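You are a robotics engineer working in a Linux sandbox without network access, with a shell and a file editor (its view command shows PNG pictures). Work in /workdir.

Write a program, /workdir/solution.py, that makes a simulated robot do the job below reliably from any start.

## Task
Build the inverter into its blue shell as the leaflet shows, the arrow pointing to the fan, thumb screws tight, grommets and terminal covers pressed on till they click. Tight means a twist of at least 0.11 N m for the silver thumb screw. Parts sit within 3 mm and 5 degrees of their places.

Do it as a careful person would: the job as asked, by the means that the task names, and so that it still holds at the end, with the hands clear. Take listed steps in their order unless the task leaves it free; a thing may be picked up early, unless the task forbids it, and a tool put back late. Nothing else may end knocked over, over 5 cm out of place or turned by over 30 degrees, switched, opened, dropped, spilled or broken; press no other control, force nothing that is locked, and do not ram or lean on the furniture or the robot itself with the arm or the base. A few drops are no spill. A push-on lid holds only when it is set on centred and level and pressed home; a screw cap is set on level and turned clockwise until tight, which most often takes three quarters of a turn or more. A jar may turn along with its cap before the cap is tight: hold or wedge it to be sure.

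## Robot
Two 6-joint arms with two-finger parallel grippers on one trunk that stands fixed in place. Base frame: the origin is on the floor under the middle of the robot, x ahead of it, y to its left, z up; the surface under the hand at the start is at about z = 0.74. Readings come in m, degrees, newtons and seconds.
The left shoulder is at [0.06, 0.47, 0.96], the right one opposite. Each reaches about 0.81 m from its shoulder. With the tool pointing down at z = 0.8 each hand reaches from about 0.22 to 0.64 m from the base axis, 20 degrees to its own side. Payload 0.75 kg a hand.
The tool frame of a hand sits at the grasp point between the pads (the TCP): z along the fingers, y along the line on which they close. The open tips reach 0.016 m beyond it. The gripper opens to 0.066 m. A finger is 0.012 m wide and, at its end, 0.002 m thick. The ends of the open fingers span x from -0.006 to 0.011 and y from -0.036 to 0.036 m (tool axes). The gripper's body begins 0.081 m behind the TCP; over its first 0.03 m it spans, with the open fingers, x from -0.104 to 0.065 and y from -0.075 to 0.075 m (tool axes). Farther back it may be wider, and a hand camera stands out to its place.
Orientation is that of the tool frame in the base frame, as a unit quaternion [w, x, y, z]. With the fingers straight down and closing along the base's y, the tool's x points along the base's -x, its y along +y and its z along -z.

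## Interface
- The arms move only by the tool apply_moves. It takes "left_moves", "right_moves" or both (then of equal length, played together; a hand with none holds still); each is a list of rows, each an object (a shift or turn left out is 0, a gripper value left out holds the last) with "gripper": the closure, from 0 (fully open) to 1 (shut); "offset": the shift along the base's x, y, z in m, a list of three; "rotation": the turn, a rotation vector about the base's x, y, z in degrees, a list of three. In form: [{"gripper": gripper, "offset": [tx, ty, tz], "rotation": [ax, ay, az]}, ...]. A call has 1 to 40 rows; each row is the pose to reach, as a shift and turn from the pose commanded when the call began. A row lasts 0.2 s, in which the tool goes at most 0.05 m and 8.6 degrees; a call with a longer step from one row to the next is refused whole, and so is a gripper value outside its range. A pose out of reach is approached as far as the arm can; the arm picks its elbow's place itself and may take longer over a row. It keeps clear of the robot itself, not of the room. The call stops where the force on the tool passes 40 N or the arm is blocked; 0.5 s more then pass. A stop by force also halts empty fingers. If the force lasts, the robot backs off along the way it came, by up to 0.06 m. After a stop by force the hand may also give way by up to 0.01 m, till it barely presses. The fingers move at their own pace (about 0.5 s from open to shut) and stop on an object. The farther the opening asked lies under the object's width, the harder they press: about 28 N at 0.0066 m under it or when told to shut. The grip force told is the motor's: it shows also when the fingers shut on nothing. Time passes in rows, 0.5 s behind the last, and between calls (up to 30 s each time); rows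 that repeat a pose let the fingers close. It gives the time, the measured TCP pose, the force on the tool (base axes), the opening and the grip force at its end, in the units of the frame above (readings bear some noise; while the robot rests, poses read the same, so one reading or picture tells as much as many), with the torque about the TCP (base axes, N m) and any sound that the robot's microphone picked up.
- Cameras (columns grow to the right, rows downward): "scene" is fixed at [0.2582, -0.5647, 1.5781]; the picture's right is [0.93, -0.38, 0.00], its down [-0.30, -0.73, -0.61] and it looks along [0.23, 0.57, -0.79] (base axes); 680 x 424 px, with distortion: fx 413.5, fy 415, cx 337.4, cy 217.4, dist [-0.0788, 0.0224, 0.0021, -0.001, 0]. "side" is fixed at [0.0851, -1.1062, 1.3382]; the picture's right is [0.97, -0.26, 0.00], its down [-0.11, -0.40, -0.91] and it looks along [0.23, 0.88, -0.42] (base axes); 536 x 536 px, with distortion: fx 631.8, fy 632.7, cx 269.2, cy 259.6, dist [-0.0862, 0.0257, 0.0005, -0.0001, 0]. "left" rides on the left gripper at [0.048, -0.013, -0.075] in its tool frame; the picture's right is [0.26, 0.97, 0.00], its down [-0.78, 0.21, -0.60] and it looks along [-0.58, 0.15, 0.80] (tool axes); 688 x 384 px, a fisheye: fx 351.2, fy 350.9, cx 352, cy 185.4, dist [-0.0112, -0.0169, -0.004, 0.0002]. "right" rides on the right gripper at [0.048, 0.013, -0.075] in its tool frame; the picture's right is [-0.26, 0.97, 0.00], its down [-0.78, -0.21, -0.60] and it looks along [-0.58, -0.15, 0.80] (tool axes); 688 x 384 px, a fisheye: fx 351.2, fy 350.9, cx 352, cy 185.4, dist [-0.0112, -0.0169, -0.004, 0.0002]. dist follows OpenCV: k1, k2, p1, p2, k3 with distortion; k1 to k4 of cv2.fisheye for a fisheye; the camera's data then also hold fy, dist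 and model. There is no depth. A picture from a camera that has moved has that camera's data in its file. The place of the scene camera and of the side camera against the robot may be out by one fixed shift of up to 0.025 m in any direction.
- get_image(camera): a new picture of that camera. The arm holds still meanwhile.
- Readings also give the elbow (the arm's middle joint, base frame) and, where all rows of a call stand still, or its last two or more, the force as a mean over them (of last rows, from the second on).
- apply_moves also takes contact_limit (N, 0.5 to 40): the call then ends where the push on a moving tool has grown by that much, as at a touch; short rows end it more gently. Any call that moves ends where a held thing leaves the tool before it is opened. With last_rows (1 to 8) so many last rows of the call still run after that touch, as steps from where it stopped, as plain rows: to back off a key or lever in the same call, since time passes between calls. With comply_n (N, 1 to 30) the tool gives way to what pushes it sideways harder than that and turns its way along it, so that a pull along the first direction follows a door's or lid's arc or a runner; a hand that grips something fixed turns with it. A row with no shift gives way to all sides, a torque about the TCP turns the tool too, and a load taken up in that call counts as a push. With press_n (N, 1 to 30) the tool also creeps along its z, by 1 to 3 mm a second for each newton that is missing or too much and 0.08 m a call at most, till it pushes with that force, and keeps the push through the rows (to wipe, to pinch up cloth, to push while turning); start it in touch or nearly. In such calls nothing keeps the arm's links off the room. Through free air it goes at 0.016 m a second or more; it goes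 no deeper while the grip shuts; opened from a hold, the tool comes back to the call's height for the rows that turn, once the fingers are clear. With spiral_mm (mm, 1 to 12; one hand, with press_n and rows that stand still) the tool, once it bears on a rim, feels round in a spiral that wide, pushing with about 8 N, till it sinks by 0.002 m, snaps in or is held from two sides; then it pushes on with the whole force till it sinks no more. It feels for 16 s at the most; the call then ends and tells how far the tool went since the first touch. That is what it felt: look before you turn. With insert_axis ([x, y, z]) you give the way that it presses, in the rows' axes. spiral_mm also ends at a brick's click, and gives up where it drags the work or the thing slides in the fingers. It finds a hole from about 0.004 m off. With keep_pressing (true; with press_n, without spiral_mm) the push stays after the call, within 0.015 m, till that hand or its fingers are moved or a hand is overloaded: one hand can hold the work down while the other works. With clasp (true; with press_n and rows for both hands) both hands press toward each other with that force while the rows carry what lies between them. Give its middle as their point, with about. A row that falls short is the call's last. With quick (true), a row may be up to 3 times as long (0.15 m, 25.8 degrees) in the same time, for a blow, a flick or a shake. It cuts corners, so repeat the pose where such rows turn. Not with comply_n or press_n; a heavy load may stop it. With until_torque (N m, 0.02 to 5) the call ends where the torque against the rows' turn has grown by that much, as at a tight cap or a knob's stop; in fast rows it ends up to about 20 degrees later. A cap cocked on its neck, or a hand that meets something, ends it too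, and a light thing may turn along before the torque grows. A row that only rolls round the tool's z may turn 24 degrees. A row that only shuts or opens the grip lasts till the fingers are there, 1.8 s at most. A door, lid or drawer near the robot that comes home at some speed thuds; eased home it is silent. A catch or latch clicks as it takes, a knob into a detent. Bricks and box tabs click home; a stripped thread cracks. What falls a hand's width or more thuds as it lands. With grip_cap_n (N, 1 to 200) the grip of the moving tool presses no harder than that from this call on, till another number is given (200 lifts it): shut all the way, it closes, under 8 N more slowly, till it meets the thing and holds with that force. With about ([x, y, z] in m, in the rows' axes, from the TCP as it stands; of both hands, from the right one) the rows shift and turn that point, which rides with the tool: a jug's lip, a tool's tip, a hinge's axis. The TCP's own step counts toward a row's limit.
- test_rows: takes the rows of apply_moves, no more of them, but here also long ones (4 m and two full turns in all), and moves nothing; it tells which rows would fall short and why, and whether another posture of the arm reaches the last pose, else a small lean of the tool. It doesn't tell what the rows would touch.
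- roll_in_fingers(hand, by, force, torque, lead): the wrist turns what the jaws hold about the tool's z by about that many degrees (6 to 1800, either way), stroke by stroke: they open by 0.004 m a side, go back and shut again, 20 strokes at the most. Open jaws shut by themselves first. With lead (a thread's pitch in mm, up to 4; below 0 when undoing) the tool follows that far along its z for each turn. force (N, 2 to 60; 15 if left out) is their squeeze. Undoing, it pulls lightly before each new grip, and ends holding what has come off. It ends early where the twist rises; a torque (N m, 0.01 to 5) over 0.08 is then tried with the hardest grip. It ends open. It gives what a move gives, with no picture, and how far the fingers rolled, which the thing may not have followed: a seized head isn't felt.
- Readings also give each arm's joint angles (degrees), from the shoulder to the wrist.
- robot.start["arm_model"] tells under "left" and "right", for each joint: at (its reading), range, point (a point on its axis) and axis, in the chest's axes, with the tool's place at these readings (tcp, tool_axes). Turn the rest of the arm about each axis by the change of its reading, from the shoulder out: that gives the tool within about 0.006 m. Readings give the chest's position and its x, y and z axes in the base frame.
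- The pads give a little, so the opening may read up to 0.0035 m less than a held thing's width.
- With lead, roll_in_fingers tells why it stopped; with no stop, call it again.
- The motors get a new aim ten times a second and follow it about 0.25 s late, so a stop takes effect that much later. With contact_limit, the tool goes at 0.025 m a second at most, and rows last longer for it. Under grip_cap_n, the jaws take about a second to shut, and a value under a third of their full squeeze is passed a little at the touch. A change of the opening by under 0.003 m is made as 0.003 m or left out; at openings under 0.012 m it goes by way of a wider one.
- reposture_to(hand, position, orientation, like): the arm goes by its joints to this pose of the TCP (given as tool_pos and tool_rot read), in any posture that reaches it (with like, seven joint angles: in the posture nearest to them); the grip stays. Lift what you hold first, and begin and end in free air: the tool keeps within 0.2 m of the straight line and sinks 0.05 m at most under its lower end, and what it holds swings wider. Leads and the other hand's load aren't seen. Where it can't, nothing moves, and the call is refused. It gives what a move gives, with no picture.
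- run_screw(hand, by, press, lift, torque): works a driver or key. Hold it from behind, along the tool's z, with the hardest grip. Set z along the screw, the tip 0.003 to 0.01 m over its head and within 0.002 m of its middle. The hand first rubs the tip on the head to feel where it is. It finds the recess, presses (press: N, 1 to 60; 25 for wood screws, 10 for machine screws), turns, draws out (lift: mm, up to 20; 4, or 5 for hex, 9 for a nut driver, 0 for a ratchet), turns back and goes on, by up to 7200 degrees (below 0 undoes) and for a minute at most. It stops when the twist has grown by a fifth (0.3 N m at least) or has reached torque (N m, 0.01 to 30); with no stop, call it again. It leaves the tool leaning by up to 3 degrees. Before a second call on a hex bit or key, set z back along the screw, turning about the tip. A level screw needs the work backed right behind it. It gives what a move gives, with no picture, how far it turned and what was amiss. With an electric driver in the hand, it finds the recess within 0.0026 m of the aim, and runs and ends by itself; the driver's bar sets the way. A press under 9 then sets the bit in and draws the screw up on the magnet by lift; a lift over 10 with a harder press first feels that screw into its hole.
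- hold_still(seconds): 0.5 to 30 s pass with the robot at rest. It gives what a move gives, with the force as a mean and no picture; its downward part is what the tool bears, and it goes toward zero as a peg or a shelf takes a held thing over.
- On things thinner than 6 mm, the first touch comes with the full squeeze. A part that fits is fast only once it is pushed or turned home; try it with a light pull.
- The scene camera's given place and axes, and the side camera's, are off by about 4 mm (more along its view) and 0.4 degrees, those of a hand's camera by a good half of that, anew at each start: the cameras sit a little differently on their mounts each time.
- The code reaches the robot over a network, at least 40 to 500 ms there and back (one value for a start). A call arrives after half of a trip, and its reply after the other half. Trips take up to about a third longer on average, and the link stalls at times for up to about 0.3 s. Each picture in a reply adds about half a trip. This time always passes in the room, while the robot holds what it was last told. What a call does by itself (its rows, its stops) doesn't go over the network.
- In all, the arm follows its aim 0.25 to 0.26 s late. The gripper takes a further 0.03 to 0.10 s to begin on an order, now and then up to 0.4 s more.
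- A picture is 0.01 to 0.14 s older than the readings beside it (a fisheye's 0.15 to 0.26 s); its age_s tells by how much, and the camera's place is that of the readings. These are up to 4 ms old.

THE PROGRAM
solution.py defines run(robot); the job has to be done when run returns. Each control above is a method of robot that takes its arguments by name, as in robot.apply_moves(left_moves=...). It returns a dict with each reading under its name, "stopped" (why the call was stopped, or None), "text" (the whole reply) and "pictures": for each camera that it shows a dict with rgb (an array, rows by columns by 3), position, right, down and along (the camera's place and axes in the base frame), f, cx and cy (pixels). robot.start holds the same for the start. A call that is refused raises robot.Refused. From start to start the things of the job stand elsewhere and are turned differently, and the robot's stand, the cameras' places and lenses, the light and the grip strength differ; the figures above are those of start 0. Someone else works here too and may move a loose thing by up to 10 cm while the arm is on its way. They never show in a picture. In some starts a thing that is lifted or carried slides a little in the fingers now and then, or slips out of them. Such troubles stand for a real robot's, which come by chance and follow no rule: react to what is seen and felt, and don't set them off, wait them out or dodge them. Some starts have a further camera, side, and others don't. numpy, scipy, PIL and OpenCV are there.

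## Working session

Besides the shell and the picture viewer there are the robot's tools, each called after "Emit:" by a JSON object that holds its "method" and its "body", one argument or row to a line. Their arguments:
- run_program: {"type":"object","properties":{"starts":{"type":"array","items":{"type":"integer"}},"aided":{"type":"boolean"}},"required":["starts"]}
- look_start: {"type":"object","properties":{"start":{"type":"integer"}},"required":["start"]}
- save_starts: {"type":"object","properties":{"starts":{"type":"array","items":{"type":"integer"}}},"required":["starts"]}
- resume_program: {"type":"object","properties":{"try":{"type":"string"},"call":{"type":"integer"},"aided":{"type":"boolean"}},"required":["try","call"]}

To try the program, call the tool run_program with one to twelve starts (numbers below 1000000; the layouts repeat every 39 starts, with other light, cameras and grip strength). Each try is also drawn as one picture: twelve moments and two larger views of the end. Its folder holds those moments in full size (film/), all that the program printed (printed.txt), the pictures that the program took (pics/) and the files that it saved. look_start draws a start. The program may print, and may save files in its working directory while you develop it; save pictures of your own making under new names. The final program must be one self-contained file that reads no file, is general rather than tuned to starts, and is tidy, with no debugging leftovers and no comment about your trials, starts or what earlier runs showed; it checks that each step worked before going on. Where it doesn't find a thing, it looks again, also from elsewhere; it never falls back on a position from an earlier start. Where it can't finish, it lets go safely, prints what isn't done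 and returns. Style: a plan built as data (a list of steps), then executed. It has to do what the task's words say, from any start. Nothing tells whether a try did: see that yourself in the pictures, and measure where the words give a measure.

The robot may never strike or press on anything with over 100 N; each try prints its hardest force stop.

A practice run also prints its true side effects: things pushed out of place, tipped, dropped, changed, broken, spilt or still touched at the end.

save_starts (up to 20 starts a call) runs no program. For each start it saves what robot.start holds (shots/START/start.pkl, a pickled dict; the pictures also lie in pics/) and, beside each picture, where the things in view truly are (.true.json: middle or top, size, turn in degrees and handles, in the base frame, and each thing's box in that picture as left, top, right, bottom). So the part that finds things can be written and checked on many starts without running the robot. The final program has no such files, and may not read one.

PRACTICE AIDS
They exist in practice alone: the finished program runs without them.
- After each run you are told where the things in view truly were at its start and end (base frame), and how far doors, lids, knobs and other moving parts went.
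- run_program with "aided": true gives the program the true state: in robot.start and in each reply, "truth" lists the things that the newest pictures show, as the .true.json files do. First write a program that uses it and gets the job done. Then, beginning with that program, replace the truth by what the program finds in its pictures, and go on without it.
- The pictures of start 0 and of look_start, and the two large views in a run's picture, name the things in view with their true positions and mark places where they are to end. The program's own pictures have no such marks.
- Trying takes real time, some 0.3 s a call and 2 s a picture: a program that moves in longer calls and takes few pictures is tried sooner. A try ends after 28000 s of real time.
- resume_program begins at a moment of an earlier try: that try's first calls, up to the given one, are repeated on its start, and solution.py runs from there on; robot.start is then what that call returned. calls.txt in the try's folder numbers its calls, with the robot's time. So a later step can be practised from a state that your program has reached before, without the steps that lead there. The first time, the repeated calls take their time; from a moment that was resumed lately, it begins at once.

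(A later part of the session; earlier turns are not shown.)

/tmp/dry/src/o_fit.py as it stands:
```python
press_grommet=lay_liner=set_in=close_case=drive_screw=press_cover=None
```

```bash
cd /workdir; wc -l src/*.py exp/hook.py; cat src/n_skill.py
```

```text
   129 src/a_geom.py
   127 src/b_model.py
   130 src/c_view.py
   141 src/d_fit.py
   273 src/e_parts.py
    58 src/f_arm.py
   170 src/g_world.py
   273 src/h_arm.py
   208 src/i_cell.py
   160 src/j_find.py
   157 src/k_survey.py
   250 src/l_ways.py
   178 src/m_stance.py
   437 src/n_skill.py
   293 src/o_fit.py
    61 src/p_plan.py
    85 src/q_run.py
   218 exp/hook.py
  3348 total


# ---------------------------------------------------------------- picking up and putting down

TIPS = pose(PINCH) @ turn(X, 180)
SHORT = 0.0025  # how far above an entry a part is lined up


def sight(cell, arm, thing):
    """Observe a thing that ought to be in view, and give it up for lost if it is not."""
    view = cell.observe(arm, thing)
    if thing.rest and thing.kind is not LOWER and thing not in view.fits:
        as_it_lies = thing.rest._replace(T=pose((0, 0, thing.pose[2, 3] - TABLE), thing.pose[:3, :3]), turns=1)
        found = match([view], thing.shape, [as_it_lies], thing.middle)
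        if found and found.score > thing.kind.sure:
            thing.lie(found.T, thing.rest, 3, 4)
            cell.measure_in(view, [thing], [thing])
    glinting = thing.kind is SCREW and thing.rest and thing.rest.lying and Chart(thing.pose[:3, 3], 0.005, MM).share([view], "silver").mean() > 0.5
    if not (glinting or set(cell.riders(thing)) & set(view.fits)):
        thing.lose()
        raise Trouble("the %s is not where it was" % thing.name)


def close_in(cell, leg):
    """Bring the open fingers round a thing and shut them. On the pad, they must stay above the heat sink."""
    arm, thing, grasp = leg.arm, leg.thing, leg.grasp
    perched = thing.kind is PAD and thing.middle[2] > TABLE + 0.04
    thing.respin(inv(thing.pose) @ leg.pick if thing.kind.sides > 1 else np.eye(4))

    def goal(short):
        return shift(z=0.0016 * perched) @ thing.pose @ grasp.T @ shift(z=-short)

    planned = goal(0)
    cell.attempt = arm, planned
    cell.travel(arm, goal(0.04), grasp.opening)
    for short, pace in ((0.015, 0.025), (0, 0.006)):
        sight(cell, arm, thing)
        if max(np.divide(gap_between(planned, goal(0)), (0.012, 14))) > 1:
            raise Trouble("the %s lies otherwise than it seemed" % thing.name)
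        arm.glide(goal(short), pace=pace, free=short > 0)
    near = arm.settle(goal(0) @ TIPS, TIPS, (1.0, 1.0, 0.6 if grasp.width < 2 or thing.kind is PAD else 0.8, 1.5, 1.5, 1.5), tries=8) < 7
    if near:
        arm.grip(0)
    if not (near and holds(arm, grasp)):
        arm.grip(grasp.opening)
        arm.draw_back(0.04)
        thing.loosen(thing.play())
        raise Trouble("the fingers did not shut on the %s as they should" % thing.name)


def holds(arm, grasp):
    return min(grasp.width - 2, 0.85 * grasp.width - 1) < arm.gap < grasp.width + 1.2 if grasp.width else arm.gap > 2


def grasped(leg):
    """A part's pose in the tool frame once the fingers have shut on it and drawn it between them."""
    pinch = leg.grasp.T @ pose(PINCH)
    slid = twist(inv(leg.thing.pose @ pinch) @ leg.arm.tool.pose @ pose(PINCH)) * (1, 0, 1, 0, 1, 0)
    return pose(PINCH) @ inv(untwist(slid)) @ inv(pinch)


def pick(cell, leg):
    """Take hold of a thing and lift it."""
    if leg.opener:
        return retilt(cell, leg)
    close_in(cell, leg)
    lift(cell, leg)


def lift(cell, leg):
    arm, thing, held = leg.arm, leg.thing, grasped(leg)
    spread = doubt([2, 0.4, 2], [1, 1.2, 1]) if thing.kind is SCREW else doubt([1.2, 0.4, 1.2], [1.5, 3, 1.5])
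    thing.put(arm.tool, held, carried(inv(held) @ pose(PINCH), spread))
    arm.load, arm.leg, arm.busy, thing.haunts = thing, leg, True, [thing.middle]
    arm.glide(pose(thing.kind.rise * Z if thing.rest else 0.03 * thing.pose[:3, 2]) @ arm.tool.pose, pace=0.012, free=False)
    if thing.kind.small:
        arm.draw_back(0.02)
    check_load(cell, arm)


def check_load(cell, arm, *doubted, alone=False):
    """Observe, and make sure that the hand still holds its part. The liner is too thin to show in the fingers' gap."""
    thing = arm.load
    view = cell.observe(arm, *doubted, only=[thing] * alone)
    gone = thing.kind is LINER and thing not in view.fits and np.percentile(Chart(thing.middle, 0.025, MM).share([view], "pale"), 80) < 0.4
    if gone or not holds(arm, arm.leg.grasp):
        arm.drop()
        raise Trouble("the %s has left the fingers" % thing.name)
    return view


class Berth:
    """A held part and the place that it is going to. The z of `upright`, in the part's frame, is the way out of that place."""

    def __init__(self, cell, leg):
        self.cell, self.arm, self.thing, self.site, self.lean = cell, leg.arm, leg.thing, leg.site, np.eye(4)
        self.host, self.entry, self.place, self.opening = leg.site.host, leg.site.entry, leg.place, leg.grasp.opening
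        self.leg, self.clicked = leg, False
        self.upright = pose(R=(self.host.pose @ self.place)[:3, :3].T) if leg.site.rest and leg.site.rest.lying else np.eye(4)

    @property
    def lead(self):
        return self.thing.T @ self.upright @ self.entry.lead

    @property
    def target(self):
        return self.host.pose @ self.place @ self.upright

    @property
    def axis(self):
        return self.target[:3, 2]

    @property
    def off(self):
        """The part's twist from its place."""
        return twist(inv(self.target @ self.lean) @ self.thing.pose @ self.upright)

    def goal(self, height):
        """The tool's pose with the part that far out of its place."""
        return self.target @ shift(z=height) @ self.lean @ inv(self.thing.T @ self.upright)

    def look(self):
        """Measure the load, and what is round it unless that would upset the aim at a hole."""
        return check_load(self.cell, self.arm, self.cell.one(LOWER), alone=self.entry.hole is not None)

    def approach(self):
        self.cell.attempt = self.arm, self.goal(0)
        self.cell.travel(self.arm, self.goal(self.entry.heights[0] + self.entry.hover))
        case = self.cell.one(LOWER)
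        miss = check_load(self.cell, self.arm, case).missed.get(case)
        if self.site.seat is not None and miss and miss.seen > 100 and miss.cover < 0.22:
            raise Trouble("the case is not where it was")

    def find_hole(self, view):
        """The pose of the mouth of the entry's hole, if that shows in a picture."""
        fit = fit_shape(view, self.entry.hole, self.host.pose @ self.place, doubt([2, 2, 0.01], 0.01), (10, 6, 4, 2, 2))
        return fit.T @ pose(self.entry.hole.middle) if fit.cover > 0.7 else None

    def touch_down(self):
        """Stand the part's tip beside the entry's hole, which tells how far it stands out of the fingers."""
        arm, belief, hole = self.arm, self.cell.belief, self.entry.hole
        top = (hole.middle - self.entry.lead[:3, 3])[2] if hole else self.entry.heights[0]
        self.lean = pose(0.006 * self.place[0, :3])
        arm.glide(self.goal(top + 0.005), pace=0.012)
        last = np.inf
        for height in top + np.arange(1, -10, -2) * MM:
            arm.glide(self.goal(height), pace=0.003, free=False)
            sunk, last = last - self.off[2], self.off[2]
            if last > height + 0.003 and sunk < 0.0008:
                slope = self.thing.slope(self.host)[2:3]
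                belief.learn(slope, slope @ belief.P @ slope.T + (0.2 * MM) ** 2, [top - last], 0)
                arm.glide(self.goal(top + 0.008), pace=0.004, free=False)
                return
        raise Trouble("the %s meets nothing where it should" % self.thing.name)

    def aim(self):
        """Look at the entry's hole from where the hand does not hide it, and move the place to where it shows."""
        arm, thing = self.arm, self.thing
        over = self.goal(self.entry.heights[0] + 0.014)
        round_it = apply(self.host.pose @ self.place, self.entry.hole.rim * (2, 2, 1))

        def shows(T):
            camera = inv(T @ arm.camera.T)
            return in_sight(last, apply(camera, round_it), [(last.fingers, camera @ T), (thing.shape, camera @ T @ thing.T)]).all()

        last, steps = arm.view, sorted(itertools.product(np.arange(-24, 25, 4) * MM, repeat=2), key=norm)
        arm.glide(next(filter(shows, (pose((*step, 0)) @ over for step in steps)), over), pace=0.012)
        view = check_load(self.cell, arm, self.cell.one(LOWER))
        if thing not in view.fits or angle_between((arm.leg.grasp.T @ thing.T)[:3, 2], Z) > 8:
            raise Trouble("the %s has turned in the fingers" % thing.name)
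        mouth = self.find_hole(view)
        if mouth is None:
            raise Trouble("the hole for the %s is not to be seen" % thing.name)
        bore = find_bore(view, mouth, (self.host.pose @ self.site.seat)[:3, 3])
        mouth = mouth @ pose(bore * min(1.0, 0.5 + 0.3 * MM / (norm(bore) + 1e-6)))
        self.place = inv(self.host.pose) @ mouth @ pose(-self.entry.hole.middle)

    def enter(self, height):
        """Line the part up over a height at which it may catch, and take it a little way past."""
        arm = self.arm
        arm.glide(self.goal(height + 0.006), pace=0.012, free=height == self.entry.heights[0])
        if self.off[2] > height + 0.016:
            self.back_out()
            raise Trouble("something is in the way of the %s" % self.thing.name)
        for _ in range(1 + (self.site.entry is not FLAT_ENTRY)):
            self.look()
            arm.settle(self.goal(height) @ self.lead, self.lead, self.entry.slack, SHORT)
        arm.advance(self.lead, min(SHORT + 0.003, self.off[2] + 0.001))

    def rub(self, force, reach):
        self.arm.rub(self.goal(self.off[2] - 0.0015), self.lead, force, reach * MM)

    def sink(self, depth):
        """Ease the part down to a height, rubbing it free where it catches. Tells whether it got there."""
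        rubs, stride = 0, 0.003
        for _ in range(15):
            height = max(depth, self.off[2] - stride)
            if self.off[2] > max(depth, 0) + 0.001:
                self.arm.glide(self.goal(height), pace=0.003, free=False)
            if height > depth and self.off[2] < height + stride / 2:
                stride = 0.008
                continue
            if height == depth or rubs % 2:
                self.look()
            if self.off[2] < max(depth, 0) + (0.0012 + self.entry.give * min(rubs, 3) if self.entry.rubs else 0.0035):
                return True
            if rubs == len(self.entry.rubs):
                break
            self.rub(*self.entry.rubs[rubs])
            rubs, stride = rubs + 1, 0.004
        return False

    def back_out(self):
        self.arm.glide(self.goal(self.entry.heights[0] + 0.012), pace=0.006, free=False)

    def work_in(self):
        """Take the part past each height at which it may catch, and down as far as it goes freely.

        The tip of a small part is hidden from the camera, so it is also tried to either side along the fingers' faces.
        """
        heights = self.entry.heights
        for aside in (0, 1.1, -1.1, 0, 2.2, -2.2) if self.thing.kind.small else (0, 0, 0):
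            self.lean = shift(y=aside * MM)
            if self.entry.hole:
                self.aim()
            for height, stop in zip(heights, [h + 0.006 for h in heights[1:]] + [self.entry.depth]):
                self.enter(height)
                if not self.sink(stop):
                    break
            else:
                return
            self.back_out()
        raise Trouble("the %s does not go in" % self.thing.name)

    def insert(self):
        self.approach()
        self.work_in()

    def release(self, opening=None):
        """Open the fingers, and take the part to stay where it is, or to drop flat if it leans."""
        arm, thing, rest = self.arm, self.thing, self.site.rest
        arm.relax()
        arm.grip(opening or self.opening)
        arm.unload()
        if rest:
            thing.lie(self.host.pose @ self.place, rest, 3, 5)
        else:
            off = self.off * ((0, 0, self.off[2] > 0, 0, 0, 0) if thing.kind.small else (0.5, 0.5, 0, 0, 0, 0.5))
            thing.put(self.host, self.place @ untwist(off * (self.lean[2, 2] == 1)), 0)
            thing.loosen(thing.play())
        thing.rest, thing.seat, thing.berth, self.lean = rest, self.site.seat, self, np.eye(4)
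        self.cell.one(LOWER).loosen(self.cell.one(LOWER).leeway([0.7, 0.7, 0], [0, 0, 0.4]))

    def let_go(self, opening=None):
        self.release(opening)
        self.arm.draw_back(0.05 if self.thing.kind is LINER else 0.035)

    def seen(self):
        """Whether the part shows about where it was let go, from here or else from other sides."""
        cell, thing = self.cell, self.thing
        view = cell.observe(self.arm, thing)
        for astray in (0, 1):
            if thing not in view.fits:
                thing.loosen(astray * thing.leeway([3, 3, 5], 5))
                view = cell.look_at(thing.middle, 0.14 + 0.8 * thing.shape.radius, thing, unlike=view)
        return thing in view.fits

    def confirm(self):
        if not self.seen():
            self.thing.lose()
            raise Trouble("the %s is not to be seen in its place" % self.thing.name)

    def seated(self):
        """Whether the part is in its seat. A small one that was given up for lost may have been found there again."""
        thing = self.thing
        if thing.kind.small and thing.rest and self.axis @ thing.pose[:3, 2] > 0.9 and norm(self.off[:3] * (1, 1, 0.25)) < 0.005:
            thing.put(self.host, self.place, thing.leeway([1, 1, 4], [2, 2, 0]))
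            thing.rest, thing.seat = None, self.site.seat
        return thing.seat is not None

    @property
    def home(self):
        """Whether the part is believed to sit in its place."""
        if self.thing.kind.small:
            return abs(self.off[2]) < (0.003 if self.thing.kind is SCREW else 0.0013)
        return norm(self.off[:3] * (1, 1, 0.8)) < 0.0028 and np.degrees(norm(self.off[3:])) < 4.5


def anchored(leg):
    """The leg with its place told in the frame of the site's host, so that it follows what is learnt of the host."""
    return leg._replace(place=inv(leg.site.host.pose) @ leg.place)


def put_down(cell, leg):
    """Leave a held part at a site where it rests. One that may roll is looked for anew."""
    berth = Berth(cell, leg)
    berth.insert()
    berth.let_go()
    if leg.site.rest.lying or not berth.seen():
        leg.thing.lose()
        if not seek(cell, leg.thing):
            raise Trouble("the %s is nowhere to be seen" % leg.thing.name)


def shift_part(cell, leg):
    leg = anchored(leg)
    pick(cell, leg)
    put_down(cell, leg)


def retilt(cell, leg):
    """Take an end with one tilt, and change that. It cannot stand alone, so it stands on the bench between the slack fingers."""
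    arm, thing, grasps = leg.arm, leg.thing, [leg.opener, leg.grasp]
    scenery, poses = cell.scenery([thing]), level_poses(np.arange(0.3, 0.6, 0.025), np.arange(-0.4, 0.41, 0.025), range(0, 360, 15))
    poses = poses[Floor(scenery + cell.bounds).clearance(thing.shape, poses) > 0.02]
    costs = reach_costs(cell, grasps, poses)[:, cell.arms.index(arm)].sum(axis=1) + strides(poses, leg.pick) / 5
    roomy_ones = (poses[k] for k in np.argsort(costs)[:400] if costs[k] < NEVER and sum(crowding(g, poses[k], scenery) for g in grasps) < 0.5)
    if (at := next(roomy_ones, None)) is None:
        raise NoWay("there is no room to stand the %s" % thing.name)
    first = leg._replace(grasp=leg.opener, opener=None, site=Site(at, 0, cell.bench, FLAT_ENTRY, thing.rest), place=at)
    pick(cell, first)
    berth = Berth(cell, first)
    berth.insert()
    at = levelled(thing.pose)
    berth.release(leg.grasp.width + 4)
    try:
        thing.lie(at, thing.rest, 1, 1)
        arm.glide(at @ leg.grasp.T, pace=0.012, free=False)
        arm.settle(at @ leg.grasp.T @ TIPS, TIPS, (1.5, 1.5, 1.5, 2, 2, 2), tries=4)
    finally:
        arm.grip(0)
        lift(cell, leg)


def fetch(cell, step):
    """Get a part for a step into the hand that can build it in, by way of other sites if need be. Returns the last leg."""
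    parts, host, case = loose(cell, step.kind), cell.one(step.host), cell.one(LOWER)
    for _ in range(8):
        sites = resting_sites(cell, parts)
        goals = [Site(host.pose @ (seat if host is case else inv(host.seat) @ seat), np.inf, host, step.entry, None, seat)
                 for seat in free_seats(cell, step)]
        prices = np.r_[np.full(len(sites), np.inf), finishing(cell, step, np.array([goal.T for goal in goals]))]
        _, legs = Relay(cell, parts, sites + goals, step.slants).way(prices)
        if not legs:
            if not (step.kind.small and any(set_aside(cell, part, case.pose[None], True) for part in parts)):
                break
        elif len(legs) == 1:
            leg = anchored(legs[0])
            pick(cell, leg)
            return leg
        elif blocking := [t for t in strewn(cell) if step.kind is UPPER and under(t.middle[None], legs[0].place[None], 0.025).any()]:
            if not set_aside(cell, blocking[0], np.array([case.pose, legs[0].place])):
                break
        else:
            shift_part(cell, legs[0])
            parts = [legs[0].thing]
    raise NoWay("there is no way to bring the %s" % step.kind.name)


def rough_grasps(cell, thing):
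    """The best few rough grasps on a thing that lies on its side where no proper grasp can be had."""
    if not (thing.rest and thing.rest.lying) or np.isfinite(Relay(cell, [thing], []).holds(vetted=True)).any():
        return []
    costs = Relay(cell, [thing], [], grasps=thing.kind.rough_grasps).holds(vetted=True).min(axis=0)
    return [thing.kind.rough_grasps[k] for k in np.argsort(costs)[:8] if np.isfinite(costs[k])]


def set_aside(cell, thing, sweep, roughly=False):
    """Take a small part out of the way of the case, best to where both hands reach it. Tells whether there was a way."""
    sites = [site for site in resting_sites(cell, [thing]) if not roughly or site.rest.lying]
    grasps = rough_grasps(cell, thing) if roughly else thing.kind.grasps
    if not (sites and grasps):
        return False
    points, proper = np.array([site.T[:3, 3] for site in sites]), Relay(cell, [thing], sites)
    reach = np.minimum(np.minimum.reduceat(proper.cost.min(axis=2), proper.first)[1:], 3).sum(axis=1) / 2
    prices = proper.fees[1:] + reach + under(points, sweep, 0.07).any(axis=0)
    prices[in_the_way(cell, points, sweep).any(axis=0)] = np.inf
    _, legs = (Relay(cell, [thing], sites, grasps=grasps) if roughly else proper).way(prices)
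    if legs:
        shift_part(cell, legs[0])
    return bool(legs) or not roughly and set_aside(cell, thing, sweep, True)


def locate_case(cell):
    """Look at the whole case. Its edges alone do not tell if it has shifted far along itself."""
    case = cell.one(LOWER)
    view, riders = cell.look_at(case.middle, 0.25, case), cell.riders(case)
    rests = [case.rest._replace(T=turn(Z, heading(case.pose[:3, 0]) + angle), turns=1) for angle in range(-24, 25, 6)]
    if found := match([view], joined(riders), rests, case.middle, cell.scenery(riders)[:-1]):
        old, new = (fit_shape(view, case.shape, T, doubt([6, 6, 0.3], [0.15, 0.15, 5]), (20, 14, 10, 6, 4, 2, 2)) for T in (case.pose, found.T))
        if new.cover > old.cover and max(np.divide(gap_between(new.T, case.pose), (0.006, 5))) > 1:
            case.lie(levelled(new.T), case.rest, 3, 3)
            cell.measure_in(view, riders, [case])
    if not set(riders) & set(view.fits):
        case.lose()
        raise Trouble("the case is not where it was")


def slide(cell, move):
    """Drag the case along the bench."""
    arm, case, grasp = move.leg.arm, move.leg.thing, move.leg.grasp
    close_in(cell, move.leg)
    try:
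        for stop in [*move.sweep[3:-2:3], move.leg.place, move.leg.place]:
            if max(np.divide(gap_between(case.pose, stop), (0.005, 4))) > 1:
                hold = inv(levelled(case.pose)) @ levelled(arm.tool.pose @ inv(grasp.T)) @ grasp.T
                pull = arm.yielding(3.5 * unit((stop @ hold - arm.tool.pose)[:3, 3] * (1, 1, 0)) - 1.5 * Z, PINCH)
                arm.play([aim + pull for aim in arm.aims_for(arm.line(stop @ hold, 0.012))[:-1]])
                arm.relax()
                case.lie(levelled(arm.tool.pose @ inv(hold)), case.rest, 3, 3)
                cell.observe(arm, case)
    finally:
        arm.grip(grasp.opening)
        case.loosen(case.leeway([1.5, 1.5, 0], [0, 0, 1]))
        arm.draw_back(0.05)
    locate_case(cell)


def stand_case(cell, stances, steps):
    """Move the case, as far as that helps, to where the hands reach what comes next. Small parts are kept clear of it."""
    case, stuck, trifles = cell.one(LOWER), [], 0
    for _ in range(20):
        move = stances.move(steps, stuck)
        trifles += bool(move and strides(case.pose, move.leg.place) < 0.15)
        if trifles > 2 and move and strides(case.pose, move.leg.place) < 0.15:
            move = None
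        sweep = move.sweep if move else case.pose[None]
        later = [t for t in strewn(cell) if move or t.kind is not steps[0].kind]
        blocking = [t for t in later if t not in stuck and in_the_way(cell, t.middle[None], sweep).any()]
        if blocking:
            stuck += [] if set_aside(cell, blocking[0], sweep) else blocking[:1]
        elif move is None:
            return
        elif move.leg.site.entry:
            shift_part(cell, move.leg)
        else:
            slide(cell, move)
```

```bash
cd /workdir; cat src/o_fit.py
```

```text
# ---------------------------------------------------------------- building parts in

LINER_LEAN = shift(y=-0.034) @ turn(X, 6) @ shift(y=0.034)  # leaves room for a finger between the liner and the wall
GRIP_PUSH, POKE_PUSH = 25, 60  # N, as asked for; a part slips in the fingers beyond the first
LID_HOLE = Face(2.6, 0, hole=True)
HEAD = shift(z=0.01) @ turn(X, 180)
STROKE, LAST_STROKE = 280, 100  # degrees
FIRM, TIGHT = 0.05, 0.125  # N m: the rise of the twist that ends a stroke, and what a screw must bear
PITCH = 0.5 * MM


def set_in(berth):
    berth.insert()
    berth.let_go()


def slide_in(berth):
    """There is little room for the fingers to open beside the board."""
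    berth.insert()
    berth.let_go(berth.leg.grasp.width + 8)


def check_fit(berth):
    """A part that does not sit right counts as loose again."""
    berth.confirm()
    if not berth.home:
        berth.thing.seat = None
        raise Trouble("the %s does not sit right" % berth.thing.name)


def review(cell, thing):
    """Check once more on a part that lies loose in its seat."""
    thing.loosen(thing.leeway([3, 3, 0], [0, 0, 4]))
    thing.berth.arm = cell.look_at(thing.middle, 0.17, thing).arm
    check_fit(thing.berth)


def lay_liner(berth):
    berth.lean = LINER_LEAN
    berth.approach()
    berth.enter(berth.entry.heights[0])
    berth.arm.glide(berth.goal(0), pace=0.003, free=False)
    berth.rub(1, 2)
    berth.let_go(5)


def check_liner(berth):
    berth.cell.look_at(berth.thing.middle, 0.2, berth.thing)
    berth.confirm()
    berth.thing.watched = False


def lid_offsets(cell):
    """How far the upper shell's holes lie off their posts at two opposite corners, in the case's axes."""
    case, offsets = cell.one(LOWER), []
    for a in (1, -1):
        for b in (a, -a, a):
            post = shift(a * 0.101, b * 0.0375, 0.0609)
            with suppress(Blind):
                view = cell.look_at((case.pose @ post)[:3, 3], 0.14, cell.one(UPPER))
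                fit = fit_shape(view, LID_HOLE, case.pose @ post, doubt([2, 2, 0.01], 0.01), (10, 6, 4, 2, 2))
                if fit.cover > 0.7:
                    offsets.append(-find_bore(view, fit.T, (case.pose @ post)[:3, 3]))
                    break
        else:
            raise Trouble("the upper shell's holes are not to be seen")
    return np.array(offsets)


def true_lid(berth):
    """Shift the upper shell until its holes are over the posts. From here on, both shells are measured as one."""
    cell, lid, case = berth.cell, berth.thing, berth.cell.one(LOWER)
    check_fit(berth)
    for allowed in (0.7, 0.8, 1.0, 1.2, 1.6):
        offsets = lid_offsets(cell)
        off = np.r_[offsets.mean(axis=0), 0, 0, (offsets[0] - offsets[1])[1] / 0.202]
        lid.put(case, untwist(off) @ berth.place, doubt([0.3, 0.3, 0.2], [0.3, 0.1, 0.15]))
        if np.linalg.norm(offsets, axis=1).max() < allowed * MM:
            break
        arm, grasp = berth.arm, berth.leg.grasp
        close_in(cell, berth.leg._replace(pick=lid.pose))
        try:
            lid.T = untwist(off) @ berth.place
            arm.settle(case.pose @ shift(z=0.001) @ berth.place, grasped(berth.leg), (0.3, 0.3, 1.0, 1.5, 0.4, 0.2), tries=12)
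            arm.relax()
        finally:
            arm.grip(grasp.opening)
            arm.draw_back(0.035)
            lid.put(case, berth.place, lid.play())
    else:
        lid.seat = None
        raise Trouble("the upper shell's holes are off the posts")
    lid.put(case, lid.T, doubt(0, 0))
    case.shape = joined([case, lid])
    for thing in cell.riders(cell.one(BOARD)) + [lid]:
        thing.watched = False


# ---- push fits

@contextmanager
def steadied(berth, T, gap):
    """Have the other hand hold the case if a push from the tool pose T would slide it. Yields how to brace it."""
    cell, helper, case = berth.cell, berth.arm.partner, berth.cell.one(LOWER)
    if not berth.entry.level:
        yield lambda force: None
        return
    if (grasp := steadying(cell, berth.arm, T, gap)[1]) is None:
        raise NoWay("the %s hand cannot hold the case" % helper.side)
    close_in(cell, Leg(case, helper, grasp, case.pose, None, None))
    try:
        hold = helper.lead(helper.q, 0)
        yield lambda force: helper.play([hold + helper.yielding(0.8 * force * berth.axis - min(force, 10) * Z, PINCH)] * 2)
    finally:
        helper.relax()
        helper.grip(grasp.opening)
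        helper.draw_back(0.04)


def press(berth, home, point, most, brace, highest=np.inf):
    """Push a point of the tool towards where it is in the pose `home`, harder and harder, until the part clicks.

    Tells whether it got below the height `highest`; if a light push does not do that, no harder one is tried.
    A part that gets far beyond its place has missed it.
    """
    arm, axis, lowest = berth.arm, berth.axis, -0.011

    def height():
        return axis @ (apply(arm.tool.pose, point) - apply(home, point))

    def push(force, rows):
        aim = arm.lead(arm.reach(pose(height() * axis) @ home), 0) + arm.yielding(-force * axis, point)
        arm.play(aim + arm.tremor(pose(point), 0.5 * MM, rows))

    with suppress(Stopped):
        for force in (8, *range(15, most + 1, 5)):
            brace(force)
            push(force, 4)
            astray = height() < lowest or force > 8 and height() > highest
            if arm.clicked or arm.partner.clicked or astray or norm(arm.force) > 35:
                break
        for share in (0.5, 0):
            push(share * force, 0)
            brace(share * force)
    berth.clicked = arm.clicked or arm.partner.clicked
    return berth.clicked or lowest < height() < highest


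def push_on(berth):
    """Line a part up, and push it on as far as the grip can."""
    berth.approach()
    if not berth.entry.level:
        berth.touch_down()
    berth.arm.clicked = berth.arm.partner.clicked = False
    with steadied(berth, berth.goal(0), berth.opening) as brace:
        for _ in range(2):
            berth.work_in()
            if press(berth, berth.goal(0), berth.lead[:3, 3], GRIP_PUSH, brace, berth.entry.depth + 0.0025):
                berth.release()
                break
            berth.back_out()
        else:
            raise Trouble("the %s does not go in" % berth.thing.name)
    berth.arm.draw_back(0.035)


def poke(berth):
    """Press on a part's end with the shut fingertips."""
    cell, thing = berth.cell, berth.thing
    places, ways = thing.kind.alike(berth.place), thing.kind.pokes
    costs = reach_costs(cell, ways, berth.host.pose @ places)
    costs[:, 1 - cell.arms.index(berth.arm)] += np.inf if berth.entry.level else 1
    vetted = set()
    while (best := np.unravel_index(costs.argmin(), costs.shape)) not in vetted:
        vetted.add(best)
        at, way = berth.host.pose @ places[best[0]], ways[best[2]]
        costs[best] += crowding(way, at, cell.scenery([thing]), 0.02 * berth.axis)
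        if berth.entry.level and np.isfinite(costs[best]):
            costs[best] += steadying(cell, berth.arm, at @ way.T, 0)[0] / 2
    k, side, way = best
    arm, home = cell.arms[side], places[k] @ ways[way].T
    spot = inv(ways[way].T) @ shift(z=thing.kind.shape.high[2])

    def goal(short):
        return pose((berth.off[2] + short) * berth.axis) @ berth.host.pose @ home

    berth.arm, arm.busy = arm, True
    cell.travel(arm, goal(0.012) @ shift(z=-0.02), 0)
    with steadied(berth, goal(0), 0) as brace:
        cell.observe(arm, thing)
        arm.glide(goal(0.006), pace=0.012)
        cell.observe(arm, thing)
        arm.settle(goal(0) @ spot, spot, (1, 1, 1.2, 3, 3, 9), SHORT, tries=5)
        arm.advance(spot, SHORT + MM)
        press(berth, berth.host.pose @ home, spot[:3, 3], POKE_PUSH, brace)
        arm.glide(pose(0.015 * berth.axis) @ arm.tool.pose, pace=0.006, free=False)
    thing.loosen(doubt([0, 0, 4], 0))
    arm.spoilt += [] if berth.clicked else [goal(0)]
    arm.unload()
    arm.draw_back(0.03)
    arm.grip(30)


def press_home(berth):
    """A part is home once it has clicked, or if three of the hardest pushes have left it in its place."""
    for _ in range(3):
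        if not berth.clicked:
            berth.confirm()
            poke(berth)
    if berth.clicked:
        berth.thing.put(berth.host, berth.place, doubt(0.3, [1, 1, 0]))
        berth.cell.observe(berth.arm)
    else:
        berth.confirm()
        if not berth.home:
            raise Trouble("the %s has not clicked" % berth.thing.name)


# ---- screws

def wind(arm, angle):
    """Turn what the fingers hold clockwise, pressing down lightly. Tells whether it grew firm on the way."""
    start = arm.lead(arm.q, 0) + arm.yielding(-2 * Z, PINCH)
    arm.play([start])
    with suppress(Stopped):
        arm.play([start + arm.clockwise * angle] * 3, until_torque=FIRM)
    arm.relax()
    return not arm.aim_known


def bears_twist(arm):
    """Have the wrist try what the fingers hold with the full twist. Tells whether it stood that."""
    arm.read(arm.robot.roll_in_fingers(hand=arm.side, by=120, force=30, torque=TIGHT, lead=PITCH / MM))
    arm.lose_aim()
    return "rose to the torque" in arm.reply["text"]


def take_head(berth, angle):
    """Wind the open hand back for a stroke, centre it on the screw and shut it. Returns how far it may turn."""
    arm = berth.arm
    arm.regain_aim()
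    arm.play([np.r_[arm.aim[:5], -arm.chain.sense * angle / 2]] * 2)
    berth.cell.observe(arm)
    arm.settle(twirl(berth, arm.tool.pose) @ HEAD, HEAD, (0.7, 0.8, 0.8, 1.2, 1.2, 10), tries=6)
    arm.grip(0)
    if not holds(arm, TWIRL):
        raise Trouble("the fingers did not shut on the thumb screw")
    return angle / 2 - arm.chain.sense * arm.q[5]


def twirl(berth, like):
    """The tool's pose on the head of a screw in its post, turned about the vertical like another pose."""
    return pose(berth.thing.pose[:3, 3]) @ turn(Z, heading(like[:3, 0])) @ TWIRL.T


def stand_screw(berth):
    """Put a screw into its post, down to the thread."""
    berth.approach()
    berth.touch_down()
    berth.work_in()
    berth.let_go()


def tighten(berth):
    """Turn a screw, stroke by stroke, until it feels firm and then bears the full twist."""
    cell, screw, firm = berth.cell, berth.thing, False
    poses = spins(pose(screw.pose[:3, 3]), 6) @ TWIRL.T @ shift(z=-0.035)
    costs = np.array([np.minimum(effort(arm, poses), NEVER) + np.isnan(arm.joints_for_all(poses)[:, 0]) for arm in cell.arms])
    side, k = np.unravel_index(costs.argmin(), costs.shape)
    arm = berth.arm = cell.arms[side]
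    over = arm.reach(poses[k])
    cell.travel(arm, arm.pose_at(np.r_[over[:5], -arm.chain.sense * STROKE / 2]), TWIRL.opening)
    for short in (0.014, 0.002):
        view = cell.observe(arm, screw)
        if screw not in view.fits and berth.find_hole(view) is not None:
            screw.lose()
            raise Trouble("the thumb screw is not in its hole")
        arm.glide(twirl(berth, arm.tool.pose) @ shift(z=-short), pace=0.006)
    try:
        for _ in range(18):
            angle = take_head(berth, LAST_STROKE if firm else STROKE)
            if firm and bears_twist(arm):
                return
            firm = not firm and wind(arm, angle)
            arm.grip(TWIRL.opening)
            screw.T = screw.T @ shift(z=-np.clip(berth.off[2], 0, PITCH * angle / 360))
            screw.loosen(doubt([0.25, 0.25, 0.15], 0))
    finally:
        arm.grip(TWIRL.opening)
        arm.draw_back(0.035)
    raise Trouble("the thumb screw does not get tight")
```

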